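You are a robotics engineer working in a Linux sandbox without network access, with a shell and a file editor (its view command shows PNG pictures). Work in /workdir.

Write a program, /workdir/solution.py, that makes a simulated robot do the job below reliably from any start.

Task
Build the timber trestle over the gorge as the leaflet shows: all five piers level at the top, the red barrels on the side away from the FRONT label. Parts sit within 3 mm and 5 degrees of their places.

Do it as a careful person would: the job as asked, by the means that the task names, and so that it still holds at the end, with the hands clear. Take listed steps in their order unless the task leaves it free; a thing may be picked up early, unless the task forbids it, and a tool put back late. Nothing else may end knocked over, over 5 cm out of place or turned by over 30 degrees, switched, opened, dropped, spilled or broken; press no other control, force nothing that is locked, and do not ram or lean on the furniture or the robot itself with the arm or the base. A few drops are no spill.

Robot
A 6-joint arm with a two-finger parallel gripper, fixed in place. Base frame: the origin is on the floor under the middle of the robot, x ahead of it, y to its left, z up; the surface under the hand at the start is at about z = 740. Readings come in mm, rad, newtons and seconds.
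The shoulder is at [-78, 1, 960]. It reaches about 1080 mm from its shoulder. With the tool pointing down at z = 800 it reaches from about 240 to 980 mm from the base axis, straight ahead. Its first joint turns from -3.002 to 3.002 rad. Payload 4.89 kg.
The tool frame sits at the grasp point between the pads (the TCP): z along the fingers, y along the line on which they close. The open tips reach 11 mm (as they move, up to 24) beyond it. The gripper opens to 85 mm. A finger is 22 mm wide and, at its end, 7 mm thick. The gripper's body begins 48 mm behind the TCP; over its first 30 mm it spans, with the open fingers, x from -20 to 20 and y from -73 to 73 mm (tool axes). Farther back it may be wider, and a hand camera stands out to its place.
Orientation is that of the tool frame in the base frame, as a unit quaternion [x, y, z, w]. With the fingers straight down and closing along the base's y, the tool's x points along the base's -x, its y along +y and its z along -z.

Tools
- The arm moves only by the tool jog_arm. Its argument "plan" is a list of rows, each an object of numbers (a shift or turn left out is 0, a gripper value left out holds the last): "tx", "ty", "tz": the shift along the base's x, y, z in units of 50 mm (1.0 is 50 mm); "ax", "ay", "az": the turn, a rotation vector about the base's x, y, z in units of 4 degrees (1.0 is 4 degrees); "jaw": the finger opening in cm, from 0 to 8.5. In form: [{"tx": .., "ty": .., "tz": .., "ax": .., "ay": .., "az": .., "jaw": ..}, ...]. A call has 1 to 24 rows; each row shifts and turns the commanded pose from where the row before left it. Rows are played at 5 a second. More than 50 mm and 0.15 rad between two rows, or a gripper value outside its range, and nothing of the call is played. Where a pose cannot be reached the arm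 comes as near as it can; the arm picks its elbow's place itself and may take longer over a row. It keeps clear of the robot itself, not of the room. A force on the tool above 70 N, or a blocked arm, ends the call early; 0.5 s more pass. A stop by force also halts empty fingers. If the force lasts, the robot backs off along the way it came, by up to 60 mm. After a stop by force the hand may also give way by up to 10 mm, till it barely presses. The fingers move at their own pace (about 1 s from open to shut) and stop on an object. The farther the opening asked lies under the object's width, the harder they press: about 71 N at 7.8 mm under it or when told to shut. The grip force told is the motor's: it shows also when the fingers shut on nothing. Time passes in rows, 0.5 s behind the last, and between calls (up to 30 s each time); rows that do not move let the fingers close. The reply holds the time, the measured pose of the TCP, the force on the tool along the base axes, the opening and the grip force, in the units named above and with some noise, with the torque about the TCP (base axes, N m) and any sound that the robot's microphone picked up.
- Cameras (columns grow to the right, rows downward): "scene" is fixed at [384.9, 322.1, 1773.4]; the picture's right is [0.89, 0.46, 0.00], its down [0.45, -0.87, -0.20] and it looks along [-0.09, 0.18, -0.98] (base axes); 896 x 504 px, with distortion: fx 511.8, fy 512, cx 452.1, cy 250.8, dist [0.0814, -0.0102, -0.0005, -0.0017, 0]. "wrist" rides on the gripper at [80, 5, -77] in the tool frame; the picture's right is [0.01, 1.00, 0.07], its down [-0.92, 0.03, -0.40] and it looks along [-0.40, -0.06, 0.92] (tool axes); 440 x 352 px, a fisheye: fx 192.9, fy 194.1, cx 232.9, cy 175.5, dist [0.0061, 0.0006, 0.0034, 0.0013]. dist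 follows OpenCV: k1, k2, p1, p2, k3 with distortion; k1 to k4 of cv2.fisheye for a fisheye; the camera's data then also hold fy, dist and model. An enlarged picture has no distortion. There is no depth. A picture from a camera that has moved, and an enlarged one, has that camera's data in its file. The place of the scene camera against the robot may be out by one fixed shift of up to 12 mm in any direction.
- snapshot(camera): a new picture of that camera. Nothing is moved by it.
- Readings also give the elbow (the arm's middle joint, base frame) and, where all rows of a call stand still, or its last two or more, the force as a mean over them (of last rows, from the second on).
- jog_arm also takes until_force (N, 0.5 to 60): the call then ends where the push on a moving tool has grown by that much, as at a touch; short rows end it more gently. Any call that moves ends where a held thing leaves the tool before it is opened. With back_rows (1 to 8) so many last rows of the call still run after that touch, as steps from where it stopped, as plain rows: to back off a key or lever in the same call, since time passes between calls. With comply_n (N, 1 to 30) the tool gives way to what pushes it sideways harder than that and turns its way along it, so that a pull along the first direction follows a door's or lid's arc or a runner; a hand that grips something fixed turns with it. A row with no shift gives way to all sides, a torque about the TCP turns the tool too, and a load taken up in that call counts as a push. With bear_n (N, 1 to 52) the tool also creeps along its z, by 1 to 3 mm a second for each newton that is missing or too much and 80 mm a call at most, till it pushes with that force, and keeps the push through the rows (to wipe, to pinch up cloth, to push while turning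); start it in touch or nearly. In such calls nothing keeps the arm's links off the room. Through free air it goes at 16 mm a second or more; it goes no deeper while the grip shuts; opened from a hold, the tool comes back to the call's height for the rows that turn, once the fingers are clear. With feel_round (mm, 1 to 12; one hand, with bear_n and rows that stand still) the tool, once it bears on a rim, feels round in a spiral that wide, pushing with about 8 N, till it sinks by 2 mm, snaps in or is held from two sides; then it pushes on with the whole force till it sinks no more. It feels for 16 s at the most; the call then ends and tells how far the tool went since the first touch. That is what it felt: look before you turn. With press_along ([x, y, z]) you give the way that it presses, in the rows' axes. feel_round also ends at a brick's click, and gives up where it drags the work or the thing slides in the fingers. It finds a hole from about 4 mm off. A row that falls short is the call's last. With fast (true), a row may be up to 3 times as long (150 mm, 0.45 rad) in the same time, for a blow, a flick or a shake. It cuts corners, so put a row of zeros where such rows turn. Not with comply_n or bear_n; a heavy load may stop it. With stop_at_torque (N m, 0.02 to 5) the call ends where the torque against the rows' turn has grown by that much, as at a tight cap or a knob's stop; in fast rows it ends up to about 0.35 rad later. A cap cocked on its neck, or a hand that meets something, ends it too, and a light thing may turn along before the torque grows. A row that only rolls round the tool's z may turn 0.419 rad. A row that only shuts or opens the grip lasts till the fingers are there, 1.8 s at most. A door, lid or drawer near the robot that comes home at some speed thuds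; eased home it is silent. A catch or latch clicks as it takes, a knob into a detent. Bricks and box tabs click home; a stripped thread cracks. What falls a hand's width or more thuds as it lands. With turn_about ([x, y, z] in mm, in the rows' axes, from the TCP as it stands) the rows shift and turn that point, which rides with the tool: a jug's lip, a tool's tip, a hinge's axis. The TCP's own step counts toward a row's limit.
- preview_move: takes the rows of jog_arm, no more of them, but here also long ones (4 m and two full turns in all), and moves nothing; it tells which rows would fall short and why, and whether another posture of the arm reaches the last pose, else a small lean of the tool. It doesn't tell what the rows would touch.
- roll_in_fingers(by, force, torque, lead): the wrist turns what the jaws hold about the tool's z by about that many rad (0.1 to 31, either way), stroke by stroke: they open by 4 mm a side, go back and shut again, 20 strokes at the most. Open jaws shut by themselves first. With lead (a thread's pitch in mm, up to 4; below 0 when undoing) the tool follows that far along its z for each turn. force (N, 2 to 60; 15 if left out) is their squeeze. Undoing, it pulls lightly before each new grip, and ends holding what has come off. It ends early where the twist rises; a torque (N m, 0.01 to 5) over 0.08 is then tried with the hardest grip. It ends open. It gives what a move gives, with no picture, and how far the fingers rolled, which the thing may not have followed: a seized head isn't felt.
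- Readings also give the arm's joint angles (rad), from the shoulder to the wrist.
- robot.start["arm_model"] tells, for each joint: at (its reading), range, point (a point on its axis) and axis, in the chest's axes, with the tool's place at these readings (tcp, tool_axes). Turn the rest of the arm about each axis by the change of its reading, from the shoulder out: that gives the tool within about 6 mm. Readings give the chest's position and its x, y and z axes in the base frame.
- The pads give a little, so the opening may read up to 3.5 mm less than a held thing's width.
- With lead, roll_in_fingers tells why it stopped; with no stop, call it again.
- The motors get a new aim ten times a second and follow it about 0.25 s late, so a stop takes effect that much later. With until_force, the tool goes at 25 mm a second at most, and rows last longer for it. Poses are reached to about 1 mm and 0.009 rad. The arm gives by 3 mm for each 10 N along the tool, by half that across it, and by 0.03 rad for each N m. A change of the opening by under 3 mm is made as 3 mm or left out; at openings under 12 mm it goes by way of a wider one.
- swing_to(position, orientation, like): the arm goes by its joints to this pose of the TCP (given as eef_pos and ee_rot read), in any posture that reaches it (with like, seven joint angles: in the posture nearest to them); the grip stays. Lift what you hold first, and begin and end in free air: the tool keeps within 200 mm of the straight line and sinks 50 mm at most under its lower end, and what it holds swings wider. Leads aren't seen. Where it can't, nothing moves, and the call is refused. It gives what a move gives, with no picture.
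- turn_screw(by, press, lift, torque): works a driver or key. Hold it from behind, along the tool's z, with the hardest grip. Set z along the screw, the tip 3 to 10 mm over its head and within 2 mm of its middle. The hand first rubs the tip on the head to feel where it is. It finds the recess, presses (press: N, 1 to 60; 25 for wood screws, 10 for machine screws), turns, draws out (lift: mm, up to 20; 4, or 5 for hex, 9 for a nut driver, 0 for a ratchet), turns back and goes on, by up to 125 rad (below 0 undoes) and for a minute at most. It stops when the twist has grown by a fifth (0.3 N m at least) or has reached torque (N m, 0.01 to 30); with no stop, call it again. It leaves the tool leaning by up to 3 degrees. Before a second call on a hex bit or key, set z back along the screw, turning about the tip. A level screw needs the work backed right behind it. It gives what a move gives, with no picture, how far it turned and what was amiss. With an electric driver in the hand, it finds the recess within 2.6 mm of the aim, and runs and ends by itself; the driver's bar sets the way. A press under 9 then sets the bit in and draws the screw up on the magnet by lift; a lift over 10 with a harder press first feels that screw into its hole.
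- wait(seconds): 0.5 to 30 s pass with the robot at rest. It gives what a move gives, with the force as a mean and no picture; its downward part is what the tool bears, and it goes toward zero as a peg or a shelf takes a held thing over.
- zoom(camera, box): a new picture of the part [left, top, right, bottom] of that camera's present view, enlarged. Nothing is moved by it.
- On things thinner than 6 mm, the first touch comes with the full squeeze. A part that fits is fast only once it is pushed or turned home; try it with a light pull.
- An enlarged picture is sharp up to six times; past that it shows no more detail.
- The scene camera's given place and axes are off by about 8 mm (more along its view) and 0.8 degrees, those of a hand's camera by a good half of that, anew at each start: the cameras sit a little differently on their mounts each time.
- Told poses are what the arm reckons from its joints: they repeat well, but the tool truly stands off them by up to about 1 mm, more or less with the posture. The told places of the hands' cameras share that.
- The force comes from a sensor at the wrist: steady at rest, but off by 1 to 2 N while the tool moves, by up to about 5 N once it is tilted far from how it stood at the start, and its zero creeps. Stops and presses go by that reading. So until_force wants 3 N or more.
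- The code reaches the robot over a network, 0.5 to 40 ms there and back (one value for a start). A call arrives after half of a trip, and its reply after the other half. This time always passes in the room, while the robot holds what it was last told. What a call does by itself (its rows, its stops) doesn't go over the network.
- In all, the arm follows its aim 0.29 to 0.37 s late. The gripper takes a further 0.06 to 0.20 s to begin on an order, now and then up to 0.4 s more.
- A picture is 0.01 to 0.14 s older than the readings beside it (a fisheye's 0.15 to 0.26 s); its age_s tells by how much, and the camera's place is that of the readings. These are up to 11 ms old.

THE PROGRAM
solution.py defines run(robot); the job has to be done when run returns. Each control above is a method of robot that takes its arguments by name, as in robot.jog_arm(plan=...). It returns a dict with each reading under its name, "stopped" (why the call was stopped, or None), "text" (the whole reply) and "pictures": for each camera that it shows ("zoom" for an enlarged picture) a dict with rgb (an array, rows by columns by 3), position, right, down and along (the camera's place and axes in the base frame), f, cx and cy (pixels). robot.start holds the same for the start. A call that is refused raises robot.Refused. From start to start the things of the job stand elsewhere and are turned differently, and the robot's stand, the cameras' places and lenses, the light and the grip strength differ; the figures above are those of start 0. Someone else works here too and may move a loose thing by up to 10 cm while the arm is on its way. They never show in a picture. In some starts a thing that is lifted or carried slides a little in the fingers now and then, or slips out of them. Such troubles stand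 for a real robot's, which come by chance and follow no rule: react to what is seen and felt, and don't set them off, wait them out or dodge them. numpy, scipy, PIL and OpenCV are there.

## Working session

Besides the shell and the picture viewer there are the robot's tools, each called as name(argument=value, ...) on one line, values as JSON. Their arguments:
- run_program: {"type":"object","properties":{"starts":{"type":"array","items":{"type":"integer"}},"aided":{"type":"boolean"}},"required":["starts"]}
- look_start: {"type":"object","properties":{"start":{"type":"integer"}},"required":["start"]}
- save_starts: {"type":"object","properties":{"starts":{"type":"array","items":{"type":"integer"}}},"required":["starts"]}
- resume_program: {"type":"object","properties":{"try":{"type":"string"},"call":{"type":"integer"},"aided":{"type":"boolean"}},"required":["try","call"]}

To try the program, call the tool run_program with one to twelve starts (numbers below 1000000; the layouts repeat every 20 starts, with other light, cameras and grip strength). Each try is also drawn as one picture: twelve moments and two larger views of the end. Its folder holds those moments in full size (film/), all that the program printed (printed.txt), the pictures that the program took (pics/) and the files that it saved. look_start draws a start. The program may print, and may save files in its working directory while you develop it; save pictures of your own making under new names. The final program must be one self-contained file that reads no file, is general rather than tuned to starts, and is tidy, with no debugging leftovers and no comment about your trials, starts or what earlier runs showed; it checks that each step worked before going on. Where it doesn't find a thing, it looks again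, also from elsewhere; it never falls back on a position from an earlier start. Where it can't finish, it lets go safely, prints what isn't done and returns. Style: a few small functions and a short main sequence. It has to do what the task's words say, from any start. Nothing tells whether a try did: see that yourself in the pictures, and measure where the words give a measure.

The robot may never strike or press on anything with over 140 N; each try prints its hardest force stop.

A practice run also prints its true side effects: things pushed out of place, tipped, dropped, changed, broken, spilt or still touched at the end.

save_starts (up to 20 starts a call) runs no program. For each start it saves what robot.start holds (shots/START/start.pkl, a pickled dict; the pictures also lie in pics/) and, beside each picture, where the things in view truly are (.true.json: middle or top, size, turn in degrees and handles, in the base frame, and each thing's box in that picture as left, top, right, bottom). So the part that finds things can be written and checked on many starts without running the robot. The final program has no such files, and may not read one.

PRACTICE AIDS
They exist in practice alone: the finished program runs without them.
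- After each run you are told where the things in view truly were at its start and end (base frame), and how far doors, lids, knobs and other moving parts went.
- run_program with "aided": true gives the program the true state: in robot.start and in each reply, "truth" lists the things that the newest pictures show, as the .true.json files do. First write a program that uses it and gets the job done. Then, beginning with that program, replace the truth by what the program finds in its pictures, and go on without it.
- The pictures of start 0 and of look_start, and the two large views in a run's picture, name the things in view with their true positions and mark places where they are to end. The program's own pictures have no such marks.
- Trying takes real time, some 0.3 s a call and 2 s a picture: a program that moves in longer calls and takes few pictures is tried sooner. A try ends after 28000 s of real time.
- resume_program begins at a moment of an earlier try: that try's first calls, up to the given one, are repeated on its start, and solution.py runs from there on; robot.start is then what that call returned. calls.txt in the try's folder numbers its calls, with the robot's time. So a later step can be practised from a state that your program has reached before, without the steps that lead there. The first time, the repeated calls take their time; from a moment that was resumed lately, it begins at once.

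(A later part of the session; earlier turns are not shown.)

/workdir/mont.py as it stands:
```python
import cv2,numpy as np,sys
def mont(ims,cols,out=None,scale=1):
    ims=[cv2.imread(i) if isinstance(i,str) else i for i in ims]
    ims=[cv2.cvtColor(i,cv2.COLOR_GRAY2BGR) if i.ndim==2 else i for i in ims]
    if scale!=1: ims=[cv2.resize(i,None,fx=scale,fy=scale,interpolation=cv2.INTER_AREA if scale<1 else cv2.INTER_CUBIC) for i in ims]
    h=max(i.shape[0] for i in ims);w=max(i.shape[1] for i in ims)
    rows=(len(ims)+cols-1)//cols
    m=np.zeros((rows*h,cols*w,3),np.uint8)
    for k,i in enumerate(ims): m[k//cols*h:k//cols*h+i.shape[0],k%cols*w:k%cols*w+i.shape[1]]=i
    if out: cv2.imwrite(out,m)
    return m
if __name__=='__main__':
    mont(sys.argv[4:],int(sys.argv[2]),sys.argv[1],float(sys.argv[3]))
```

```bash
cd /workdir && cat src/3_arm.py src/4_kit.py src/5_site.py
```

```text
# ---------------------------------------------------------------- the arm

class Trouble(Exception):
    """A step did not work out."""


SHOULDER, ARM_LENGTH, SIDE_OFFSET, WRIST_LINK, HAND_LENGTH = np.array([60., 0., 960.]), 817, 134, 100, 242


def wrist_joints(tool):
    """The places of the wrist's joints from the hand inward, and the heading of the arm's first joint."""
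    hand = tool[:3, 3] - HAND_LENGTH * tool[:3, 2]
    x, y, _ = hand - SHOULDER
    heading = np.arctan2(y, x) - np.arcsin(min(SIDE_OFFSET / np.hypot(x, y), 1))
    side = np.array([-np.sin(heading), np.cos(heading), 0])
    middle = hand - WRIST_LINK * unit(np.cross(tool[:3, 2], side))
    return np.array([hand, middle, middle - SIDE_OFFSET * side]), np.degrees(heading)


def posture(tool):
    """The tool's lean from straight down (a rotation vector), its yaw within the wrist's range, and
    what is left of the wrist's range (degrees) and of the arm's stretch (mm)."""
    lean = unit(np.array([tool[1, 2], -tool[0, 2], 0])) * tilt_of(tool @ DOWN)
    (hand, middle, forearm), heading = wrist_joints(tool)
    roll = np.degrees(np.arctan2((middle - hand) @ tool[:3, 1], (middle - hand) @ tool[:3, 0]))
    yaw = heading + roll + (yaw_of(turn(*-lean) @ tool @ DOWN) - heading - roll + 180) % 360 - 180
    span = forearm - SHOULDER
    return lean, yaw, 168 - abs(roll), min(ARM_LENGTH - 8 - norm(span), norm(span[:2]) - 130)


def reachable(tool):
    return min(posture(tool)[2:]) > 0


def path(start, end, step=35., swing=7.):
    """Poses along a straight line from start to end that turn the way the wrist can."""
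    (lean0, yaw0), (lean1, yaw1) = posture(start)[:2], posture(end)[:2]
    way = end[:3, 3] - start[:3, 3]
    count = int(max(norm(way) / step, (abs(yaw1 - yaw0) + norm(lean1 - lean0)) / swing)) + 1
    return [shift(*start[:3, 3] + t * way) @ turn(*lean0 + t * (lean1 - lean0)) @ turn(z=yaw0 + t * (yaw1 - yaw0)) @ DOWN
            for t in np.linspace(0, 1, count + 1)]


def within_reach(tool):
    """The pose, moved level towards the middle of the arm's range until the arm gets there."""
    outward = tool[:2, 3] - SHOULDER[:2]
    step = 10 * unit(outward) * np.sign(550 - norm(outward))
    poses = (shift(*k * step) @ tool for k in range(45))
    return next((pose for pose in poses if posture(pose)[3] > 8), tool)


class Arm:
    """Moves the tool to poses and takes pictures. `aim` is the commanded pose."""

    def __init__(self, robot):
        self.robot, self.reading = robot, robot.start
        self.calls = 0  #DEV
        self.aim, self.lens, self.trim = self.tool, robot.start['pictures']['wrist'], np.eye(4)
        self.mount = inv(self.tool) @ View(self.lens).told

    @property
    def tool(self):
        return shift(*self.reading['eef_pos']) @ turn(*Rotation.from_quat(self.reading['ee_rot']).as_rotvec(degrees=True))

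    @property
    def opening(self):
        return self.reading['gripper_width']

    def play(self, rows, goal, **options):
        """Plays rows that lead to the goal; gives why the arm stopped short, or None."""
        stop = None
        while rows and not stop:
            self.reading, rows = self.robot.jog_arm(plan=rows[:24], **options), rows[24:]
            stop = self.reading['stopped']
            self.calls += 1  #DEV
        if not stop and norm((self.tool - goal)[:3, 3]) > 8:
            stop = 'the arm fell short'
        self.aim = self.tool if stop else goal
        return stop

    def move(self, *goals, step=35., **options):
        poses = [self.aim]
        for goal in goals:
            if not np.allclose(poses[-1], goal):
                poses += path(poses[-1], goal, step)[1:]
        steps = [np.r_[(b - a)[:3, 3] / 50, turn_of(b @ inv(a)) / 4] for a, b in zip(poses, poses[1:] + poses[-1:])]
        rows = [dict(zip(('tx', 'ty', 'tz', 'ax', 'ay', 'az'), row.tolist())) for row in steps]
        return self.play(rows, goals[-1], **options)

    def go(self, *goals, **options):
        """A move that has to arrive."""
        if stop := self.move(*goals, **options):
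            raise Trouble(stop)

    def home_in(self, goal, tolerance, points=40 * np.eye(3)):
        """Goes to a pose and makes up for the play in the joints until points held by the tool are on their marks."""
        self.go(goal, step=15.)
        for _ in range(4):
            print('   home %.2f' % abs(apply(self.tool, points) - apply(goal, points))[:, :2].max(), end='')  #DEV
            self.aim = self.tool
            if abs(apply(self.tool, points) - apply(goal, points))[:, :2].max() < tolerance:
                break
            self.go(goal)

    def jaws(self, opening):
        self.play([{'jaw': float(np.clip(opening, 0, 85)) / 10}, {'tx': 0}, {'tx': 0}], self.aim)

    def zoom(self, low, high):
        """A picture of the directions between two points of the plane 1 ahead of the camera."""
        lens, wanted = self.lens, np.array([low, high])
        focal, centre, asked = np.array([lens['f'], lens['fy']]), np.array([lens['cx'], lens['cy']]), wanted
        for _ in range(8):
            angles = unit(asked) * np.arctan(norm(asked, axis=1, keepdims=True))
            corners = grid(*angles.T)
            corners = unit(corners) * np.tan(np.minimum(norm(corners, axis=1, keepdims=True), 1.3))
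            asked = asked + .6 * (wanted - (corners.min(0), corners.max(0)))
        size = np.array(lens['rgb'].shape[1::-1])
        pixels = np.clip(angles * focal + centre, [[0], [20]], [size - 20, size])
        picture = self.robot.zoom(camera='wrist', box=pixels.ravel().tolist())['pictures']['zoom']
        self.calls += 1; View.opening = round(self.opening)  #DEV
        return View(picture, self.trim, [(hand_screen(round(self.opening)), self.tool)])

    def look(self, points, span=.8, margin=.08):
        """Pictures that cover the points, each at most `span` wide on the plane 1 ahead."""
        local = apply(inv(self.tool @ self.mount @ self.trim), points)
        spots = local[:, :2] / np.maximum(local[:, 2:], 1)
        spots = spots[norm(spots / (1.25, 1.1), axis=1) < 1]
        if not len(spots):
            return []
        low, extent = spots.min(0), np.ptp(spots, axis=0) + 1e-6
        cells = ((spots - low) / extent * np.ceil(extent / span)).astype(int)
        groups = [spots[(cells == cell).all(1)] for cell in np.unique(cells, axis=0)]
        return [self.zoom(group.min(0) - margin, group.max(0) + margin)
                for group in groups if len(group) > .04 * len(spots)]


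# ---------------------------------------------------------------- finding the kit

TABLE_Z = 740    # roughly; the true height is measured


def station(kit, x, y, z, yaw, lean):
    """A tool pose to look from, given in the kit's frame."""
    return within_reach(shift(*kit[:3, 3]) @ turn(z=yaw_of(kit)) @ shift(x, y, z) @ turn(z=yaw) @ turn(y=-lean) @ DOWN)


def search_gorge(views, frame, reach, yaws, cell):
    """The score, pose and scale of the gorge's best match in pictures taken from one place."""
    edges = EdgeMap(views, frame, -np.array(reach), reach, cell)
    return max(((*found, scale) for scale in (.89, .92, .95, .98, 1.01, 1.04)
                for found in edges.search(Solid(*gorge_shape(), scale, 6.), np.eye(4), yaws, 1)),
               key=lambda found: found[0], default=(0, frame, 1))


def spot_gorge(arm, aside):
    """The gorge's score and rough pose in the scene camera, with the arm swung aside by so many degrees."""
    height, width = arm.robot.start['pictures']['scene']['rgb'].shape[:2]
    x, y, _ = arm.robot.start['eef_pos']
    ahead = turn(z=np.degrees(np.arctan2(y, x)))
    if aside:
        arm.go(shift(z=max(1080 - arm.aim[2, 3], 0)) @ arm.aim, turn(z=aside) @ ahead @ shift(400, 0, 1080) @ DOWN)
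    view = View(arm.robot.zoom(camera='scene', box=[0, 0, width, height])['pictures']['zoom'])
    score, pose, _ = search_gorge([view], ahead @ shift(650, 0, TABLE_Z + 9) @ turn(z=-90), (750, 500), (-90, 90), 3.)
    return score, pose @ turn(z=180 * (pose[:2, 1] @ pose[:2, 3] < 0))


def measure_gorge(arm, rough):
    """The gorge's pose, scale and share of edges found. Seeing it from all sides also trims the hand camera."""
    gorge, points = Solid(*gorge_shape(), step=4.), grid(np.arange(-200, 201, 20), (-55, 55), (20, 66))
    arm.trim[:] = np.eye(4)
    arm.go(shift(z=max(1050 - arm.aim[2, 3], 0)) @ arm.aim, station(rough, 0, -10, 300, 90, 0))
    views = arm.look(apply(rough, points * (1.2, 1.5, 1)), span=.7)
    _, pose, scale = search_gorge(views, rough, (340, 200), (-10, 10), 2.)
    fits = [fit(gorge, pose @ turn(z=yaw) @ np.diag([scale] * 3 + [1]), views, (5, 5, 10, .6, .6, 2), (2, 1, .5))
            for yaw in (0, 180)]
    pose, eye = max(fits, key=lambda result: result[1])[0], views[0].eye
    pose = shift(*pose[:3, 3]) @ turn(z=yaw_of(pose)) @ np.diag([scale] * 3 + [1])
    guesses = [shift(*eye) @ np.diag([size] * 3 + [1]) @ shift(*-eye) @ pose for size in np.arange(.92, 1.09, .015)]
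    for place in ((-70, -70, 220, 55, 15), (-70, -10, 210, 5, 0), (-210, 0, 220, 90, -15), (0, -130, 170, 90, 28),
                  (210, -10, 220, 90, -5), (70, -20, 200, 178, 0)):
        arm.go(station(pose, *place))
        views += arm.look(apply(pose, points), margin=.03)
        fits = [fit(gorge, guess, views, (3, 3, 3, .01, .01, 1), (3, 2, 1.5)) for guess in guesses]
        pose, support = fit(gorge, max(fits, key=lambda result: result[1])[0], views,
                            (5, 5, 5, .005, .005, 1, 1, 3, 3, 3, .4, .4, .4), (4, 3, 2, 1.2, .7, .5))
        guesses = [pose]
    return shift(*pose[:3, 3]) @ turn(z=yaw_of(pose)), norm(pose[:3, 0]), support


def find_kit(arm):
    """The kit's pose and scale."""
    for aside, least in ((0, .46), (-30, .42), (30, .35), (-50, 0)):
        score, rough = spot_gorge(arm, aside)
        print('spot', aside, score)  #DEV
        if score > least:
            pose, scale, support = measure_gorge(arm, rough)
            print('gorge support', support)  #DEV
            if support > .5:
                return pose, scale
    raise Trouble('the gorge was not found')


def survey(arm, kit):
    """Pictures of the board and the table around it, by station; each spot shows from two or more."""
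    stations = []
    for x, y in ((400, -100), (240, -10), (80, -110), (-80, -10), (-240, -110), (-400, -20)):
        arm.go(station(kit, x, y, 310, 90, -8 - y / 10))
        area = grid(np.linspace(max(x - 240, -560), min(x + 240, 560), 13), np.linspace(-300, 170, 13), (0,))
        stations.append(arm.look(apply(kit, area), span=.85, margin=.06))
    return stations


# ---------------------------------------------------------------- the parts and their places

@dataclass(eq=False)
class Kind:
    name: str
    solid: Solid
    twins: list        # the turns that leave it as it is
    rests: list        # the turns in which it can lie, upright first
    grips: list        # (point, closing axis, width, cost)
    depth: float       # how far it goes into its seat
    least: float       # the share of its edges that has to show
    redness: float     # the least log(red / green) of its faces

    def lying(self, rest):
        """The pose in which it lies that way on z = 0, with its middle over the origin."""
        pose = rest @ shift(*-self.solid.middle)
        return shift(z=-apply(pose, self.solid.corners)[:, 2].min()) @ pose


@dataclass(eq=False)
class Part:
    kind: Kind
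    pose: np.ndarray
    score: float = 0.

    @property
    def body(self):
        return self.kind.solid, self.pose

    @property
    def middle(self):
        return apply(self.pose, self.kind.solid.middle)

    @property
    def points(self):
        return apply(self.pose, self.kind.solid.points)

    def overlaps(self, other):
        at, normals = self.kind.solid.skin.transpose(1, 0, 2)
        inside, corners = apply(inv(other.pose) @ self.pose, at - 2 * normals), other.kind.solid.corners
        return ((inside > corners.min(0) - 1) & (inside < corners.max(0) + 1)).all(1).mean() > .25

    def miss(self, place):
        """How far it is from a place, in mm and in degrees."""
        angle = min(norm(turn_of(inv(place.pose @ twin) @ self.pose)) for twin in self.kind.twins)
        if len(self.kind.twins) > 2:
            angle = tilt_of(self.pose)
        return np.array([norm(self.middle - place.middle), angle])


def leaflet_steps(scale):
    """The kind of part and its pose in the kit's frame for each step, in the leaflet's order."""
    def kind(name, shape, twins, rests, grips, depth, least, redness=-1.):
        return Kind(name, Solid(*shape, scale), [turn(z=360 * k / twins) for k in range(twins)],
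                    [turn(*rest) for rest in ((), *rests)],
                    [(scale * np.array(point), axis, scale * width, cost) for point, axis, width, cost in grips],
                    scale * depth, least, redness)

    def place(x, y, z, yaw=0):
        return shift(x * scale, y * scale, z * scale) @ turn(z=yaw)

    def pier(rank):
        name, top, plain = ('shortest', 'short', 'medium', 'tall', 'tallest')[rank], pier_height(rank), rank not in (2, 3)
        grips = [((0, 0, top - 3.5), X, 8, 0)]
        return (kind(f'{name} pier', pier_shape(rank), 1 + plain, [(0, 90), (0, -90)][plain:], grips, 9, .27),
                place(SOCKET_X[rank], 0, CAP_Z - top))

    abutment = kind('abutment', abutment_shape(), 1, [(0, 90), (0, -90), (90,), (-90,)],
                    [((0, 0, 17), Y, 58, 0), ((0, 0, 17), X, 26, 1)], 6.3, .42)
    stringer = kind('stringer', stringer_shape(), 2, [],
                    [((x, 0, 9.5), Y, 10, abs(abs(x) - 84) / 20) for x in range(-140, 141, 56)], 16.5, .5)
    deck = kind('deck', deck_shape(), 2, [],
                [((x, 0, 9.5), Y, 57, abs(x) / 20) for x in range(-60, 61, 20)], 7, .45)
    barrel = kind('barrel', barrel_shape(), 12, [(90,)],
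                  [((0, 0, 10.5), apply(turn(z=yaw), X), 14.3, 0) for yaw in range(0, 180, 30)], 6.7, .5, .45)
    return [pier(4), (abutment, place(-KEY_X, 0, BANK_Z)), (abutment, place(KEY_X, 0, BANK_Z, 180)),
            pier(2), pier(3), pier(0), pier(1),
            *[(stringer, place(0, y, CAP_Z)) for y in (16, -16)],
            *[(deck, place(x, 0, CAP_Z + 7)) for x in (-87.2, 87.2)],
            *[(barrel, place(SOCKET_X[rank], PIN_Y, CAP_Z + 3)) for rank in (2, 3)]]


def redness(part, views):
    """The median log(red / green) of the part's visible faces."""
    at, normals = apply(part.pose, part.kind.solid.skin[:, 0]), part.kind.solid.skin[:, 1] @ part.pose[:3, :3].T
    colours = [np.ones((1, 3))]
    for view in views:
        seen = view.sees(at, among=(unit(view.eye - at) * normals).sum(1) > .3)
        if seen.any():
            colours.append(sample(view.rgb, view.project(at[None, seen]))[0] + 5.)
    red, green, _ = np.vstack(colours).T
    return np.median(np.log(red / green))


def distinct(parts):
    """The parts by falling score, without those that overlap a better one."""
    kept = []
    for part in sorted(parts, key=lambda part: -part.score):
        if not any(part.overlaps(better) for better in kept):
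            kept.append(part)
    return kept


class Site:
    """What is known of the table: the kit, the places to fill, the parts in them and the loose parts."""

    def __init__(self, kit, scale):
        self.kit, self.scale, self.loose, self.built = kit, scale, [], {}
        self.gorge, self.holders = Solid(*gorge_shape(), scale), Solid(*holders_shape(), scale)
        self.board, self.table = Solid([BOARD], scale=scale), scale * BOARD[:, 2].min()
        self.places = [Part(kind, kit @ pose) for kind, pose in leaflet_steps(scale)]

    def parts(self, without=None):
        return [part for part in (*self.loose, *self.built.values()) if part is not without]

    def bodies(self, without=None):
        return [(self.gorge, self.kit), (self.holders, self.kit), *(part.body for part in self.parts(without))]

    def missing(self):
        return Counter(place.kind for place in self.places) - Counter(part.kind for part in self.parts())

    def match(self, part, views, spread=(4, 4, 2, 3, 3, 5), blurs=(3, 2, 1.2, .7, .5), axes=np.eye(4)):
        return Part(part.kind, *fit(*part.body, views, spread, blurs, self.bodies(part), axes))

    def settled(self, part):
        """The part as it comes to rest on the board and the table."""
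        points, middle = part.points[part.points[:, 2] < part.middle[2]], part.middle
        on_board = self.board.contains(apply(inv(self.kit), points) * (1, 1, 0) - Z)
        gaps, lever = points[:, 2] - self.kit[2, 3] - self.table * ~on_board, points - middle
        outer = ConvexHull(np.c_[lever[:, :2], gaps], qhull_options='QJ').vertices
        rise, *tip = linprog([1, 0, 0], np.c_[-np.ones(len(outer)), -lever[outer, 1], lever[outer, 0]], gaps[outer],
                             bounds=[(None, None), (-.2, .2), (-.2, .2)]).x
        return Part(part.kind, shift(*middle + rise * Z) @ turn(*np.degrees(tip)) @ shift(*-middle) @ part.pose)

    def guesses(self, kind, views):
        """Parts of this kind that might explain the edges in pictures taken from one place."""
        x = apply(inv(self.kit), views[0].eye)[0]
        edges, found = EdgeMap(views, self.kit, (x - 340, -340), (x + 340, 180), 2., self.bodies()), []
        for rest in kind.rests:
            yaws = 0, 360 / (len(kind.twins) if rest is kind.rests[0] else 1)
            parts = [Part(kind, pose, score) for score, pose in edges.search(kind.solid, kind.lying(rest), yaws, 25)]
            found += distinct(part for part in parts if redness(part, views) > kind.redness)
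        for part in sorted(found, key=lambda part: -part.score)[:4]:
            sight = (part.middle - views[0].eye) / (part.middle - views[0].eye)[2]
            yield from (Part(kind, shift(*drop * sight) @ part.pose) for drop in (0, self.table))
            yield self.settled(Part(kind, shift(*self.table / 3 * sight) @ part.pose))

    def polished(self, part, stations):
        """A rough match slid along its length to where it fits best. It scores less if it does not rest
        on the board or the table, or is not seen whole from two places."""
        views = sum(stations, [])
        slid = [self.match(Part(part.kind, part.pose @ shift(x)), views) for x in range(-27, 28, 9)]
        free = max(slid, key=lambda match: match.score)
        resting = self.match(self.settled(free), views, (2, 2, .5, .3, .3, 1), (1.5, 1, .5))
        part = resting if resting.score > .8 * free.score else Part(part.kind, free.pose, .8 * free.score)
        sightings = sum(np.any([view.frames(part.points) for view in station], 0) for station in stations)
        return Part(part.kind, part.pose, part.score * np.minimum(sightings / 2, 1).mean())

    def accept(self, parts):
        for part in distinct(parts):
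            if part.score > .6 * part.kind.least: LOG.append(part)  #DEV
            if part.score > part.kind.least and part.kind in self.missing() and not any(map(part.overlaps, self.parts())):
                self.loose.append(part)

    def take_stock(self, stations):
        """Finds the loose parts: where they last were, the piers in their holders, the others anywhere."""
        views, near = sum(stations, []), {'spread': (1, 1, .7, .5, 1, 1), 'blurs': (1.5, 1, .5)}
        stayed = [self.match(part, views, **near) for part in self.loose]
        self.loose = []
        self.accept(stayed)
        self.accept([self.match(Part(kind, self.kit @ shift(x * self.scale) @ turn(z=yaw)), views, **near)
                     for kind in self.missing() if 'pier' in kind.name for x in HOLDER_X for yaw in (0, 180)])
        for kind in sorted(self.missing(), key=lambda kind: -len(kind.solid.edges)):
            rough = distinct(self.match(guess, views) for station in stations for guess in self.guesses(kind, station))
            self.accept([self.polished(part, stations) for part in rough[:6]])
```

```bash
cd /workdir && cat src/6_plan.py src/7_work.py; cat dev.py sn.py
```

```text
# ---------------------------------------------------------------- planning

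BALL = 62 * unit(grid((-1, 0, 1), (-1, 0, 1), (-1, 0)))


class Room:
    """The heights of everything around the kit but one part, in mm squares."""

    def __init__(self, site, without=None, leaflet=True):
        self.site, self.back = site, shift(800, 600) @ inv(site.kit)
        self.heights = np.full((1200, 1600), site.table, np.float32)
        pieces = [apply(self.back @ pose, piece) for solid, pose in ((site.board, site.kit), *site.bodies(without))
                  for piece in solid.pieces]
        for piece in sorted(pieces, key=lambda piece: piece[:, 2].max()):
            cv2.fillConvexPoly(self.heights, cv2.convexHull(piece[:, :2].round().astype(np.int32)), piece[:, 2].max())
        if leaflet:    # it leans back somewhere behind the board
            self.heights[700:, 455:1145] = np.minimum(2 * np.arange(500), 265)[:, None]
        self.widened = lru_cache(None)(lambda margin: cv2.dilate(self.heights, np.ones((2 * margin + 1,) * 2)))

    def gap(self, points, margin):
        """How far the points are above whatever lies within `margin` to their sides."""
        x, y, z = apply(self.back, points).T
        return (z - self.widened(margin)[y.round().clip(0, 1199).astype(int), x.round().clip(0, 1599).astype(int)]).min()

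    def hand_gap(self, tool, opening, margin, load=np.zeros((0, 3))):
        joints = (wrist_joints(tool)[0][:, None] + BALL).reshape(-1, 3)
        return self.gap(np.vstack([apply(tool, hand_solid(round(opening)).points), apply(tool, load), joints]), margin)

    def free_spots(self):
        """A few places on the board, easy to reach and far from everything."""
        room = cv2.distanceTransform((abs(self.heights) < .5).astype(np.uint8), cv2.DIST_L2, 3)[::10, ::10]
        spots = apply(inv(self.back), grid(np.arange(0, 1600, 10), np.arange(0, 1200, 10), (0,)))
        merit = room.T.ravel() - abs(norm(spots - SHOULDER, axis=1) - 620) / 10
        for _ in range(3):
            best = spots[merit.argmax()]
            merit[norm(spots - best, axis=1) < 130] = -np.inf
            yield shift(*best) @ turn(z=yaw_of(self.site.kit))


@dataclass(eq=False)
class Grasp:
    pose: np.ndarray    # of the tool, in the part's frame
    width: float
    cost: float


@lru_cache(None)
def grasps_of(kind):
    grasps = []
    for (point, axis, width, cost), side, angle, back in product(kind.grips, (1, -1), range(0, 360, 10), (0, 3, 6, 9)):
        ahead = apply(turn(*angle * axis), X if axis[2] else -Z)
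        pose = shift(*point + ahead * (6.5 - back - tip_reach(width)))
        pose[:3, :3] = np.transpose([np.cross(side * axis, ahead), side * axis, ahead])
        grasps.append(Grasp(pose, width, cost + back / 2))
    return grasps


def way_out(tool, distance):
    """The tool moved up by about that distance, in the plane of its pads."""
    return shift(*distance * unit(Z - tool[2, 1] * tool[:3, 1])) @ tool


def jaw_room(room, tool, width):
    """By how much the jaws can be open beyond a part's width at this pose; 0 if the hand cannot go there."""
    if reachable(tool) and reachable(way_out(tool, 30)):
        for extra, margin in ((14, 5), (10, 2), (5, 1)):
            if width + extra < 85 and min(room.hand_gap(tool, opening, margin) for opening in (width + extra, width)) > 1.5:
                return extra
    return 0


def effort(room, pose, grasp):
    """How awkward it is to hold a part that lies in this pose."""
    tool = pose @ grasp.pose
    lean = tilt_of(tool @ DOWN)
    if lean > 66 or abs(tool[2, 1]) > .6 or not (extra := jaw_room(room, tool, grasp.width)):
        return np.inf
    camera_behind = tool[:3, 0] @ room.site.kit[:3, 1]
    return lean / 10 + 12 / extra + .3 * camera_behind + 6 / (posture(tool)[2] + 2)


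def plan(room, part, place):
    """A grasp and the pose to bring the part to: its place, or else a stop from which that is nearer."""
    kind, grasps = part.kind, grasps_of(part.kind)

    def efforts(pose, among=np.zeros(len(grasps))):
        return np.array([effort(room, pose, grasp) if cost < np.inf else np.inf for grasp, cost in zip(grasps, among)])

    own = np.array([grasp.cost for grasp in grasps])
    pick, put = own + efforts(part.pose), np.array([efforts(place.pose @ twin) for twin in kind.twins])
    twin, best = np.unravel_index((pick + put).argmin(), put.shape)
    if pick[best] + put[twin, best] < np.inf:
        return grasps[best], place.pose @ kind.twins[twin]
    choices = []
    for spot, yaw, rest in product(room.free_spots(), range(0, 360, 45), kind.rests):
        stop = spot @ turn(z=yaw) @ kind.lying(rest)
        if room.gap(apply(stop, kind.solid.points), 5) > -.5 and (there := pick + efforts(stop, pick)).min() < np.inf:
            onward = (own + efforts(stop, put.min(0)) + put.min(0)).min()
            if onward < np.inf or tilt_of(stop) < tilt_of(part.pose) - 30:
                choices.append((there.min() + min(onward, 100), grasps[there.argmin()], stop))
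    if not choices:
        raise Trouble('the hand cannot get at it')
    return min(choices, key=lambda choice: choice[0])[1:]


# ---------------------------------------------------------------- handling

def travel(arm, room, goal, load=np.zeros((0, 3))):
    """Goes up, across above everything, and down to the goal."""
    for height in np.arange(0, 420, 15) + min(arm.aim[2, 3], goal[2, 3]):
        ends = [within_reach(shift(z=max(height - pose[2, 3], 0)) @ pose) for pose in (arm.aim, goal)]
        if all(room.hand_gap(pose, arm.opening, 12, load) > 12 for pose in path(*ends, step=20.)):
            break
    arm.go(*ends, goal, step=25. if len(load) else 35.)


def inspect(arm, site, part, tool):
    """Measures a part from two places above a tool pose, ending at the lower one."""
    room, views = Room(site), []
    side = np.sign((apply(site.kit, (0, -300, 0)) - tool[:3, 3]) @ tool[:3, 1])
    for pose in (shift(z=85) @ tool @ shift(y=60 * side), shift(z=50) @ tool):
        pose = within_reach(pose)
        travel(arm, room, within_reach(shift(z=max(15 - room.hand_gap(pose, arm.opening, 12), 0)) @ pose))
        views += arm.look(part.points)
    seen = site.match(part, views, (3, 3, 2, 3, 3, 3), (2.5, 1.5, 1, .6, .4, .4))
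    note('inspect', views, [seen.body], 'score %.2f moved %s' % (seen.score, seen.miss(part).round(1)))  #DEV
    if seen.score < .85 * part.kind.least:
        raise Trouble('it is not where it was')
    part.pose = seen.pose


def pick_up(arm, site, part, place):
    """Takes a part; gives the grasp and the pose to bring it to."""
    room = Room(site, part)
    for _ in range(3):
        planned = Part(part.kind, part.pose)
        grasp, target = plan(room, part, place)
        print('  plan: width %.1f cost %.1f lean %.0f -> %.0f, to place %s' % (grasp.width, grasp.cost, tilt_of(part.pose @ grasp.pose @ DOWN), tilt_of(target @ grasp.pose @ DOWN), Part(part.kind, target).miss(place).round()))  #DEV
        arm.jaws(grasp.width + jaw_room(room, part.pose @ grasp.pose, grasp.width))
        inspect(arm, site, part, part.pose @ grasp.pose)
        if (part.miss(planned) < (2.5, 4)).all():
            break
    tool = part.pose @ grasp.pose
    travel(arm, room, way_out(tool, 30))
    arm.home_in(way_out(tool, 30), 1.)
    if arm.move(tool, step=5., until_force=12):
        raise Trouble('the fingers met something')
    arm.jaws(grasp.width - 6.5)
    print('  width %.1f of %.1f, force %.0f' % (arm.opening, grasp.width, arm.reading['finger_force']))  #DEV
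    if not -3.8 < arm.opening - grasp.width < 1.3:
        raise Trouble('the fingers did not shut on it')
    arm.go(way_out(tool, 30), step=10.)
    return grasp, target


def in_fingers(arm, site, part, held, views):
    """The part's pose in the tool's frame, given where it was last."""
    def measure(slide):
        middle = shift(z=tip_reach(arm.opening) - 7)
        part.pose = arm.tool @ middle @ slide @ inv(middle) @ held
        return site.match(part, views, (3, .5, 3, 1, 4, 1), (2, 1.2, .7, .4, .25, .25), arm.tool)

    seen = measure(np.eye(4))
    if seen.score < part.kind.least or (seen.miss(part) > 2).any():
        slides = [shift(x, 0, z) @ turn(y=angle) for x, z, angle in product((-10, -5, 0, 5, 10), (-4, 0, 4), (-16, -8, 0, 8, 16))]
        seen = max(map(measure, slides), key=lambda match: match.score)
    part.pose = seen.pose
    d = inv(arm.tool) @ seen.pose  #DEV
    note('held', views, [seen.body], 'score %.2f slid %s %s' % (seen.score, (apply(d, part.kind.solid.middle) - apply(held, part.kind.solid.middle)).round(1), turn_of(d @ inv(held)).round(1)))  #DEV
    return inv(arm.tool) @ seen.pose


def seat_seen(site, part, target, views):
    """The target pose as these pictures show it, going by the pier or the gorge that bears it."""
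    bearer = None
    if part.kind.name == 'barrel' and site.built:
        bearer = min(site.built.values(), key=lambda other: norm((other.pose - target)[:2, 3]))
    solid, pose = bearer.body if bearer else (site.gorge, site.kit)
    screens = [body for body in site.bodies() if body[1] is not pose or body[0] is not solid]
    found, support = fit(solid, pose, views, (1, 1, .5, .05, .05, .1), (1.5, 1, .6, .4), screens)
    seen = found @ inv(pose) @ target
    note('seat', views, [(solid, found), part.body], 'support %.2f off %s' % (support, (seen - target)[:3, 3].round(1)))  #DEV
    return seen if support > .3 and norm((seen - target)[:3, 3]) < 3.5 else target


def set_down(arm, site, part, grasp, target):
    """Carries the held part to the target, lowers it until it sits, and lets go."""
    room, held, solid = Room(site, part), inv(grasp.pose), part.kind.solid
    held = in_fingers(arm, site, part, held, arm.look(apply(arm.tool @ held, solid.points)))
    above = shift(z=part.kind.depth + 4)
    travel(arm, room, shift(z=12) @ above @ target @ inv(held), apply(held, solid.points))
    for x, y in ((0, 0), (0, 0), (0, 1.3), (0, -1.3), (1.3, 0), (-1.3, 0)):
        views = arm.look(np.vstack([apply(arm.tool @ held, solid.points), apply(target, solid.points)]))
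        held = in_fingers(arm, site, part, held, views)
        tool = seat_seen(site, part, target, views) @ shift(x, y) @ inv(held)
        arm.home_in(above @ tool, .4, apply(held, solid.corners))
        stop = arm.move(shift(z=-3.5) @ tool, step=3., until_force=8)
        print('  down: off', (arm.tool - tool)[:3, 3].round(1), turn_of(arm.tool @ inv(tool)).round(1), arm.reading['force'], stop)  #DEV
        if arm.tool[2, 3] < tool[2, 3] + 1.8:
            arm.jaws(grasp.width + max(jaw_room(room, arm.tool, grasp.width), 5))
            part.pose = target
            return arm.go(way_out(arm.aim, 30), step=10.)
        arm.go(shift(z=4) @ above @ tool, step=10.)
    raise Trouble('it does not go into its seat')


def fill(arm, site, place):
    """Brings the nearest fitting part to a place or, where one grasp cannot do that, a step nearer."""
    parts = [part for part in site.loose if part.kind is place.kind]
    if not parts:
        raise Trouble('it was not found')
    part = min(parts, key=lambda part: norm(part.middle - place.middle))
    grasp, target = pick_up(arm, site, part, place)
    set_down(arm, site, part, grasp, target)
    inspect(arm, site, part, target @ grasp.pose)
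    if (part.miss(place) < (2.2, 3.5)).all():
        site.loose.remove(part)
        site.built[place] = part


def run(robot):
    arm = Arm(robot)
    site = Site(*find_kit(arm))
    site.take_stock(survey(arm, site.kit))
    print('missing', site.missing())
    for place in site.places:
        for _ in range(4):
            print(place.kind.name, 'call', arm.calls, 't %.0f' % (time.time() - T0))  #DEV
            try:
                fill(arm, site, place)
            except Trouble as trouble:
                print(f'{place.kind.name}: {trouble}')
                arm.jaws(arm.opening + 10)
                arm.move(within_reach(shift(z=100) @ arm.aim))
                site.take_stock(survey(arm, site.kit))
            if place in site.built:
                break
        else:
            break
    arm.move(within_reach(shift(z=200) @ arm.aim))
    arm.move(station(site.kit, -200, -300, 320, 90, 0))
import glob,pickle,json,time,sys
exec(''.join(open(f).read() for f in sorted(glob.glob('/workdir/src/[0-9]*.py'))))
from mont import mont
def scene_view(n):
    s=pickle.load(open(f'shots/{n}/start.pkl','rb')); p=dict(s['pictures']['scene'])
    K=np.array([[p['f'],0,p['cx']-.5],[0,p['fy'],p['cy']-.5],[0,0,1]])
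    p['rgb']=cv2.undistort(p['rgb'],K,p['dist'])
    return View(p), json.load(open(f'shots/{n}/pics/000_scene.true.json'))['things'], s
def true_kit(t):
    g=lambda k:np.array([x for x in t if x['name'].startswith(k+' ')][0]['centre'],float)
    a,b=g('tallest'),g('shortest'); s=norm((b-a)[:2])/550
    o=a+(b-a)*245/550
    return shift(o[0],o[1],a[2]-46.3*s)@turn(z=np.degrees(np.arctan2((b-a)[1],(b-a)[0]))),s
def unpack(ds,trim,opening=85):
    out=[]
    for d in ds:
        T=d['told']
        out.append(View(dict(rgb=d['rgb'],f=d['f'],cx=d['centre'][0]+.5,cy=d['centre'][1]+.5,right=T[:3,0],down=T[:3,1],along=T[:3,2],position=T[:3,3]),trim,[(hand_screen(d.get('opening',opening)),d['tool'])]))
    return out
def draw(view,items,k=1.5,gamma=.8,hand=False):
    im=cv2.resize(np.uint8(255*(view.rgb[:,:,::-1]/255)**gamma),None,fx=k,fy=k,interpolation=cv2.INTER_CUBIC)
    for i,(solid,pose) in enumerate(items):
        near=[apply(pose,solid.edges[view.outline(solid,pose,[x for j,x in enumerate(items) if j!=i]),0])]
        for p in (view.project(near[0])+.5)*k-.5: cv2.circle(im,tuple((p*16).round().astype(int)),12,[(0,0,255),(255,0,255),(0,255,255),(255,255,0)][i%4],-1,cv2.LINE_AA,4)
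    if hand:
        m=cv2.resize(view.unhidden([]),None,fx=k,fy=k)
        cv2.drawContours(im,cv2.findContours(1-m,cv2.RETR_LIST,1)[0],-1,(0,255,0),1)
    return im
def load(n):
    D=pickle.load(open(f'data/s{n}.pkl','rb'))
    trim=D['trim'].copy(); V=unpack(D['cal'],trim); S=unpack(D['views'],trim)
    P,s=fit(Solid(*gorge_shape(),step=4.),D['kit']@np.diag([D['scale']]*3+[1]),V+S,(5, 5, 5, .005, .005, 1, 1, 3, 3, 3, .4, .4, .4), (2,1.2, .7, .5))
    truth=[]
    for t in D['truth']:
        if 'centre' in t and not any(norm(np.subtract(t['centre'],u['centre']))<2 for u in truth): truth.append(t)
    return Site(shift(*P[:3,3])@turn(z=yaw_of(P)),norm(P[:3,0])),V,S,truth
def report(p,truth):
    nm=p.kind.name.split()
    c=[t for t in truth if all(w in t['name'].split() for w in nm)]
    t=min(c,key=lambda t:norm(p.middle-t['centre']))
    d=p.middle-t['centre']; tilt=np.degrees(np.arccos(np.clip(p.pose[2,2],-1,1)))
    per=360/len(p.kind.twins)
    dy=(np.degrees(np.arctan2(p.pose[1,0],p.pose[0,0]))-t['yaw']+per/2)%per-per/2
    return '%.2f d=%.0f yaw%+.0f tilt %.0f/%d'%(p.score,norm(d),dy,tilt,t['tilt'])

def stocked(n):
    kit,scale,ps=pickle.load(open(f'data/p{n}.pkl','rb')); site=Site(kit,scale)
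    K={p.kind.name:p.kind for p in site.places}
    site.loose=[Part(K[nm],pose) for nm,pose in ps]
    site.loose=[site.settled(p) if p.kind.name=='stringer' else p for p in site.loose]
    return site
def load_note(run,n):
    D=pickle.load(open(f'runs/{run}/n{n:03d}.pkl','rb'))
    return unpack(D['views'],D['trim']),[(Solid(a,b),p) for a,b,p in D['bodies']]
from dev import *
ims=[]
k=float(sys.argv[2])
for n in map(int,sys.argv[3:]):
    V,B=load_note(sys.argv[1],n)
    for v in V:
        im=draw(v,B,k,hand=True); cv2.putText(im,str(n),(5,20),0,.7,(0,255,0),2); ims.append(im)
mont(ims,min(len(ims),int(2000/440/k)),'v/a.png')
```

```bash
cd /workdir && cat runs/011_start11/printed.txt | cut -c1-220; echo; cat runs/011_start0/printed.txt | cut -c1-220 | head -80
```

```text
spot 0 0.53049225
gorge support 0.6673037781323615
missing Counter()
tallest pier call 55 t 90
  plan: width 7.8 cost 0.0 lean 0 -> 0, to place [0. 0.]
  [1] inspect score 0.57 moved [1.4 0.2]
   home 1.39   home 0.53  width 7.6 of 7.8, force 35
  [2] held score 0.55 slid [ 1.  -0.4 -0.9] [ 0.3 -0.1 -0. ]
  [3] held score 0.61 slid [-0.   0.  -0.1] [0.  0.1 0.4]
  [4] seat support 0.75 off [-0.2  0.   0.1]
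   home 0.61   home 0.54   home 1.02   home 0.81  down: off [-0.2  0.3 -0.2] [-0.1  0.   0. ] [0.2, -1.8, 6.8] None
  [5] inspect score 0.51 moved [1.  0.2]
abutment call 82 t 134
  plan: width 25.3 cost 1.0 lean 0 -> 0, to place [0. 0.]
  [6] inspect score 0.76 moved [0.6 0.1]
   home 1.22   home 0.46  width 25.2 of 25.3, force 34
  [7] held score 0.75 slid [-0.2  0.   0.5] [ 0.2 -0.3  0. ]
  [8] held score 0.75 slid [-0.1 -0.2 -0. ] [-0.   0.1 -0.1]
  [9] seat support 0.83 off [-0.2  0.3  0.1]
   home 0.89   home 0.60   home 0.26  down: off [-0.2  0.2  0. ] [-0.  -0.2 -0.3] [0.0, 0.8, 0.3] stopped in row 6: the force on the tool changed by as much as was asked; the commanded pose now lies on the row's line, as
  [10] inspect score 0.74 moved [0.7 0.5]
abutment call 106 t 160
  plan: width 56.4 cost 0.0 lean 0 -> 0, to place [0. 0.]
  [11] inspect score 0.67 moved [0.3 0.4]
   home 0.92  width 56.3 of 56.4, force 31
  [12] held score 0.68 slid [ 0.5  0.2 -0.9] [-0.1 -0.5 -0.1]
  [13] held score 0.70 slid [ 0.1 -0.1 -0.2] [-0.   0.  -0.1]
  [14] seat support 0.72 off [ 0.  -0.2 -0.2]
   home 0.70   home 0.57   home 0.86   home 0.36  down: off [-0.1  0.2  0.5] [ 0.1 -0.2  0. ] [0.2, 1.1, 0.2] stopped in row 6: the force on the tool changed by as much as was asked; the commanded pose now lies on the ro
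  [15] inspect score 0.60 moved [0.9 0.2]
medium pier call 130 t 185
  plan: width 7.8 cost 0.0 lean 0 -> 0, to place [0. 0.]
  [16] inspect score 0.57 moved [0.8 0.3]
   home 0.41  width 7.6 of 7.8, force 35
  [17] held score 0.57 slid [-0.2 -0.1 -0.1] [ 0.5  0.1 -0.2]
  [18] held score 0.56 slid [ 0.8 -0.  -0.5] [-0.1  0.7  0.2]
  [19] seat support 0.74 off [-0.  -0.   0.1]
   home 0.44   home 1.14   home 0.65   home 0.75  down: off [0.7 0.8 8. ] [ 0.4  0.1 -0.1] [0.2, 0.6, 0.8] stopped in row 5: the force on the tool changed by as much as was asked; the commanded pose now lies on the row's
  [20] held score 0.52 slid [-1.  -0.3  0.8] [-0.1 -0.7  0. ]
  [21] seat support 0.78 off [-0.   0.1  0.2]
   home 0.97   home 0.47   home 0.59   home 0.64  down: off [ 0.1  0.4 -0.7] [ 0.  -0.2  0.2] [0.0, -1.9, 7.1] None
  [22] inspect score 0.52 moved [2.1 0.5]
tall pier call 166 t 225
  plan: width 7.8 cost 0.0 lean 0 -> 0, to place [0. 0.]
  [23] inspect score 0.55 moved [0.7 0.7]
   home 0.27  width 7.6 of 7.8, force 35
  [24] held score 0.61 slid [-0.   0.4 -0. ] [-0.4  0.1  0.1]
  [25] held score 0.55 slid [ 1.6 -0.1 -1. ] [-0.1  0.9 -0. ]
  [26] seat support 0.75 off [-0.2  0.1 -0. ]
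   home 0.49   home 1.01   home 1.07   home 0.56  down: off [ 0.1 -0.1  8.6] [ 0.1 -0.3 -0.3] [-0.1, 0.5, 0.6] stopped in row 5: the force on the tool changed by as much as was asked; the commanded pose now lies on the r
  [27] held score 0.59 slid [-1.5 -0.   0.8] [ 0.1 -0.9  0. ]
  [28] seat support 0.77 off [-0.1 -0.   0.1]
   home 0.61   home 0.80   home 0.54   home 0.76  down: off [ 0.   0.3 -0.1] [ 0.2 -0.  -0.2] [-0.4, -0.3, 6.7] None
  [29] inspect score 0.48 moved [0.9 0.1]
shortest pier call 202 t 268
  plan: width 7.8 cost 0.0 lean 1 -> 0, to place [0. 0.]
  [30] inspect score 0.54 moved [0.2 0.6]
   home 0.61  width 7.6 of 7.8, force 35
  [31] held score 0.61 slid [-0.4 -0.2 -0. ] [ 0.1 -0.   0.1]
  [32] held score 0.50 slid [-0.1  0.1 -0.4] [-0.2  0.1  0. ]
  [33] seat support 0.71 off [-0.2  0.4  0.2]
   home 0.93   home 0.56   home 0.42   home 0.79  down: off [-0.2  0.4 -0.3] [ 0.3 -0.3  0.2] [0.4, 0.9, 1.0] stopped in row 7: the force on the tool changed by as much as was asked; the commanded pose now lies on the ro
  [34] inspect score 0.56 moved [0.9 0.4]
short pier call 228 t 295
  plan: width 7.8 cost 0.0 lean 1 -> 0, to place [0. 0.]
  [35] inspect score 0.62 moved [0.7 0.4]
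   home 1.21   home 0.59  width 7.6 of 7.8, force 34
  [36] held score 0.65 slid [-0.2 -0.   1.2] [-0.  -0.2 -0. ]
  [37] held score 0.59 slid [-0.2 -0.1  0.3] [-0.1  0.   0.1]
  [38] seat support 0.64 off [-0.1 -0.1 -0.2]
   home 0.68   home 0.68   home 0.70   home 1.43  down: off [ 0.1 -0.3 -0.1] [0.  0.1 0.2] [0.0, 0.5, 1.1] stopped in row 7: the force on the tool changed by as much as was asked; the commanded pose now lies on the row's
  [39] inspect score 0.50 moved [1.2 0.8]
stringer call 255 t 323
  plan: width 9.7 cost 0.0 lean 0 -> 0, to place [0. 0.]
  [40] inspect score 0.94 moved [1.1 1. ]
   home 0.28  width 9.5 of 9.7, force 31
  [41] held score 0.79 slid [-1.2  0.   0.4] [ 0.1 -0.1  0.1]
  [42] held score 0.80 slid [-0.1  0.  -0.8] [ 0.   0.6 -0. ]
  [43] seat support 0.83 off [-0.3  0.3  0.6]
   home 0.78   home 1.67   home 0.76   home 1.03  down: off [ 0.9  0.2 -0.6] [0.1 0.1 0.1] [0.8, -1.1, 6.3] None
  [44] inspect score 0.87 moved [0.8 1.2]
stringer call 288 t 356
  plan: width 9.7 cost 0.0 lean 0 -> 0, to place [0. 0.]
  [45] inspect score 0.94 moved [1.5 1.3]
   home 0.41  width 9.5 of 9.7, force 30
  [46] held score 0.83 slid [-0.4  0.  -0.8] [-0.  0.  0.]
  [47] held score 0.83 slid [-0.2 -0.4 -1. ] [-0.1  0.4  0. ]
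  [48] seat support 0.76 off [-0.4 -0.2  0.3]
   home 1.19   home 1.07   home 0.86   home 0.47  down: off [ 0.5  0.  -0.1] [ 0.2  0.  -0. ] [2.7, 0.6, 6.9] None
  [49] inspect score 0.83 moved [1. 1.]
deck call 321 t 386
  plan: width 55.5 cost 0.0 lean 0 -> 0, to place [0. 0.]
  [50] inspect score 0.77 moved [0.1 0.2]
   home 0.45  width 55.3 of 55.5, force 27
  [51] held score 0.73 slid [ 0.7  0.3 -0.3] [-0.1  0.4  0. ]
  [52] held score 0.70 slid [-0.1 -0.1  0.2] [ 0.  -0.1  0. ]
  [53] seat support 0.53 off [-0.1  0.5 -0.2]
   home 0.72   home 0.64   home 0.48   home 0.49  down: off [-0.2 -0.4  0.2] [-0.2 -0.  -0. ] [-0.2, 0.9, 0.8] stopped in row 6: the force on the tool changed by as much as was asked; the commanded pose now lies on the r
  [54] inspect score 0.68 moved [0.5 0.4]
deck call 352 t 416
  plan: width 55.5 cost 0.0 lean 0 -> 0, to place [0. 0.]
  [55] inspect score 0.77 moved [0.7 0.2]
   home 0.72  width 55.3 of 55.5, force 27
  [56] held score 0.76 slid [-0.3 -0.1 -0. ] [ 0.  -0.1 -0.1]
  [57] held score 0.72 slid [ 0.1  0.1 -0. ] [-0.  0. -0.]
  [58] seat support 0.55 off [-0.3  0.   0.1]
   home 1.25   home 0.27  down: off [0.4 0.5 0.4] [ 0.  -0.1 -0.1] [0.7, 0.6, 5.4] None
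  [59] inspect score 0.74 moved [0.6 0.2]
barrel call 380 t 443
  plan: width 13.9 cost 0.0 lean 0 -> 0, to place [0. 0.]
  [60] inspect score 0.84 moved [2.2 0.9]
   home 0.47  width 13.7 of 13.9, force 25
  [61] held score 0.81 slid [ 0.8 -0.2 -1.7] [ 0.3  1.5 -0. ]
  [62] held score 0.76 slid [-0.2 -0.1  0.1] [ 0.2 -0.7 -0.1]
  [63] seat support 0.65 off [0.3 0.2 0.1]
   home 0.47   home 0.61   home 0.58   home 0.50  down: off [-0.3  0.2 -0.5] [ 0.3 -0.3  0. ] [-0.1, 0.6, 6.3] None
  [64] inspect score 0.87 moved [0.5 0.9]
barrel call 405 t 480
  plan: width 13.9 cost 0.0 lean 0 -> 0, to place [0. 0.]
  [65] inspect score 0.84 moved [0.8 1. ]
   home 1.08   home 0.25  width 13.7 of 13.9, force 26
  [66] held score 0.80 slid [ 0.8 -0.1 -0.6] [-0.2  0.8 -0.1]
  [67] held score 0.73 slid [ 0.4 -0.3 -0.6] [ 0.4 -0.   0.1]
  [68] seat support 0.65 off [0.2 0.3 0.1]
   home 0.95   home 0.18  down: off [0.1 0.3 0.4] [-0.3 -0.1  0.4] [0.4, 0.6, 1.2] stopped in row 6: the force on the tool changed by as much as was asked; the commanded pose now lies on the row's line, as far along as t
  [69] inspect score 0.85 moved [1.2 1.1]

spot 0 0.56118715
gorge support 0.658187263196839
missing Counter()
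tallest pier call 55 t 91
  plan: width 7.6 cost 0.0 lean 1 -> 0, to place [0. 0.]
  [1] inspect score 0.61 moved [0.4 0.7]
   home 0.84  width 7.5 of 7.6, force 70
  [2] held score 0.49 slid [-0.1  0.2 -1.2] [-0.2 -0.2  0.2]
  [3] held score 0.51 slid [ 6.5  0.4 -5. ] [ 0.4  3.  -0.1]
  [4] seat support 0.64 off [-0.1  0.2  0.7]
   home 0.59   home 0.61   home 0.44   home 0.89  down: off [-0.1  0.4 11.3] [ 0.  -0.1 -0.1] [-0.1, 0.1, 0.8] stopped in row 3: the force on the tool changed by as much as was asked; the commanded pose now lies on the r
  [5] held score 0.56 slid [-6.6 -0.4  5.2] [-0.5 -3.1 -0.1]
  [6] seat support 0.78 off [ 0.2 -0.2  0.4]
   home 0.73   home 0.63   home 0.33  down: off [-0.3  0.4  0.6] [-0.3 -0.  -0.3] [-0.2, 0.1, 1.7] stopped in row 7: the force on the tool changed by as much as was asked; the commanded pose now lies on the row's line, a
  [7] inspect score 0.54 moved [1.7 1.5]
abutment call 87 t 144
  plan: width 55.1 cost 0.0 lean 10 -> 0, to place [0. 0.]
  [8] inspect score 0.73 moved [0.7 0.3]
   home 0.54  width 55.1 of 55.1, force 42
  [9] held score 0.81 slid [ 0.3 -0.8  0.3] [ 0.3 -0.2  0. ]
  [10] held score 0.72 slid [0.1 0.4 0.1] [-0.2 -0.   0.1]
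  [11] seat support 0.62 off [ 0.6 -0.4  0. ]
   home 1.47   home 0.26  down: off [-0.3 -0.   0.4] [0.2 0.  0. ] [0.1, 0.0, 1.1] stopped in row 6: the force on the tool changed by as much as was asked; the commanded pose now lies on the row's line, as far along as t
  [12] inspect score 0.69 moved [0.6 0.3]
abutment call 110 t 171
  plan: width 55.1 cost 0.0 lean 0 -> 0, to place [0. 0.]
  [13] inspect score 0.62 moved [1.9 4.9]
  plan: width 55.1 cost 0.0 lean 5 -> 0, to place [0. 0.]
  [14] inspect score 0.51 moved [0.5 0.9]
   home 1.25   home 0.66  width 55.1 of 55.1, force 42
  [15] held score 0.73 slid [ 1.5 -0.5 -0.9] [-0.5  5.8  0.1]
  [16] held score 0.68 slid [-0.6  0.3  0.2] [-0.1  0.4 -0. ]
  [17] seat support 0.58 off [-0.3 -0.7 -0.2]
   home 0.75   home 0.41   home 0.31  down: off [0.3 0.2 0.9] [ 0.  -0.5 -0.4] [-0.3, -0.2, 0.3] stopped in row 6: the force on the tool changed by as much as was asked; the commanded pose now lies on the row's line, as 
  [18] inspect score 0.66 moved [0.4 0.4]
medium pier call 140 t 204
  plan: width 7.6 cost 0.0 lean 0 -> 0, to place [0. 0.]
  [19] inspect score 0.60 moved [1.  0.2]
   home 0.64  width 7.5 of 7.6, force 70
  [20] held score 0.49 slid [ 0.1  0.3 -0.4] [-1.3 -0.2 -0.1]
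  [21] held score 0.47 slid [ 0.2  0.7 -0.2] [-0.2  0.1  0.9]
  [22] seat support 0.65 off [ 0.1 -0.1  0.3]
   home 0.64   home 0.61   home 0.83   home 0.61  down: off [0.  0.5 8.4] [ 0.2 -0.5 -0.3] [0.2, -0.1, 1.1] stopped in row 5: the force on the tool changed by as much as was asked; the commanded pose now lies on the row'
  [23] held score 0.55 slid [-0.5 -0.4  0.4] [0.9 0.  0.2]
  [24] seat support 0.68 off [1.1 0.3 0.2]
   home 1.08   home 1.36   home 0.77   home 0.78  down: off [-1.2  0.1  6.8] [ 0.1  0.3 -0.1] [-0.6, -0.4, 0.3] stopped in row 5: the force on the tool changed by as much as was asked; the commanded pose now lies on the 
  [25] held score 0.50 slid [ 0.5 -0.2 -0.5] [ 0.2  0.1 -0.9]
  [26] seat support 0.73 off [-0.  -0.1  0.3]
   home 1.45   home 0.90   home 0.62   home 0.62  down: off [ 0.4 -0.8  0.3] [-0.   0.1 -0.1] [0.1, -0.4, 1.0] stopped in row 7: the force on the tool changed by as much as was asked; the commanded pose now lies on the r
  [27] inspect score 0.52 moved [0.6 0.4]
tall pier call 185 t 258
  plan: width 7.6 cost 0.0 lean 0 -> 0, to place [0. 0.]
  [28] inspect score 0.54 moved [1.1 1.4]
   home 0.55  width 7.5 of 7.6, force 71
  [29] held score 0.59 slid [-1.5 -0.9  1.2] [ 0.8 -1.4  0.1]
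  [30] held score 0.53 slid [ 4.7  0.4 -3.4] [ 0.3  2.  -0. ]
  [31] seat support 0.72 off [0.2 0.1 0.1]
   home 1.23   home 0.38  down: off [ 0.5  0.7 11.1] [-0.   0.2 -0.1] [0.1, 0.2, 0.8] stopped in row 3: the force on the tool changed by as much as was asked; the commanded pose now lies on the row's line, as far along a
  [32] held score 0.52 slid [-4.8  0.3  3.6] [-1.1 -2.1 -0.2]
  [33] seat support 0.73 off [ 0.3 -0.1  0.5]
   home 0.64   home 0.92   home 0.84   home 0.75  down: off [-0.  -0.2  3.5] [ 0.3 -0.3 -0.1] [-0.1, 0.2, 1.4] stopped in row 6: the force on the tool changed by as much as was asked; the commanded pose now lies on the r
  [34] held score 0.55 slid [2.  0.2 2. ] [0.5 1.  0.9]
  [35] seat support 0.69 off [ 0.2 -0.1  0.4]
   home 1.06   home 0.33  down: off [0.3 0.1 9.2] [ 0.3  0.1 -0.1] [-0.1, -0.2, 1.3] stopped in row 4: the force on the tool changed by as much as was asked; the commanded pose now lies on the row's line, as far along as
  [36] held score 0.51 slid [-1.9 -0.1  1.5] [-0.  -0.8  0.2]
  [37] seat support 0.70 off [0.1 0.3 0.4]
   home 0.69   home 0.76   home 1.01   home 0.81  down: off [ 0.1  0.7 -0.2] [ 0.2 -0.2 -0.7] [-0.4, 0.3, 1.4] stopped in row 7: the force on the tool changed by as much as was asked; the commanded pose now lies on the r
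  [38] inspect score 0.51 moved [1.7 1.4]
shortest pier call 233 t 324
  plan: width 7.6 cost 0.0 lean 1 -> 0, to place [0. 0.]
  [39] inspect score 0.55 moved [0.7 1. ]
   home 0.54  width 7.5 of 7.6, force 71
  [40] held score 0.45 slid [ 0.1  0.5 -0.6] [-0.8 -0.1 -0.6]
  [41] held score 0.49 slid [ 2.8 -0.2 -5.5] [ 2.2 -2.7  0.6]
  [42] seat support 0.66 off [0.1 0.1 0.3]
   home 1.53   home 0.58   home 0.42   home 0.57  down: off [-0.5  0.2 12.2] [ 0.1 -0.2  0.1] [1.4, -3.3, 2.4] stopped in row 3: the force on the tool changed by as much as was asked; the commanded pose now lies on the r
  [43] held score 0.41 slid [ 0.7  0.  -0.9] [-0.  -0.3 -0. ]
  [44] seat support 0.69 off [-0.3  1.7  0.3]
   home 0.52   home 0.35  down: off [ 0.1  0.2 13.3] [-0.1 -0.1 -0.1] [0.4, -3.1, 1.7] stopped in row 3: the force on the tool changed by as much as was asked; the commanded pose now lies on the row's line, as far along 
  [45] held score 0.38 slid [ 0.6  0.1 -1.2] [ 0.   0.2 -0. ]
```

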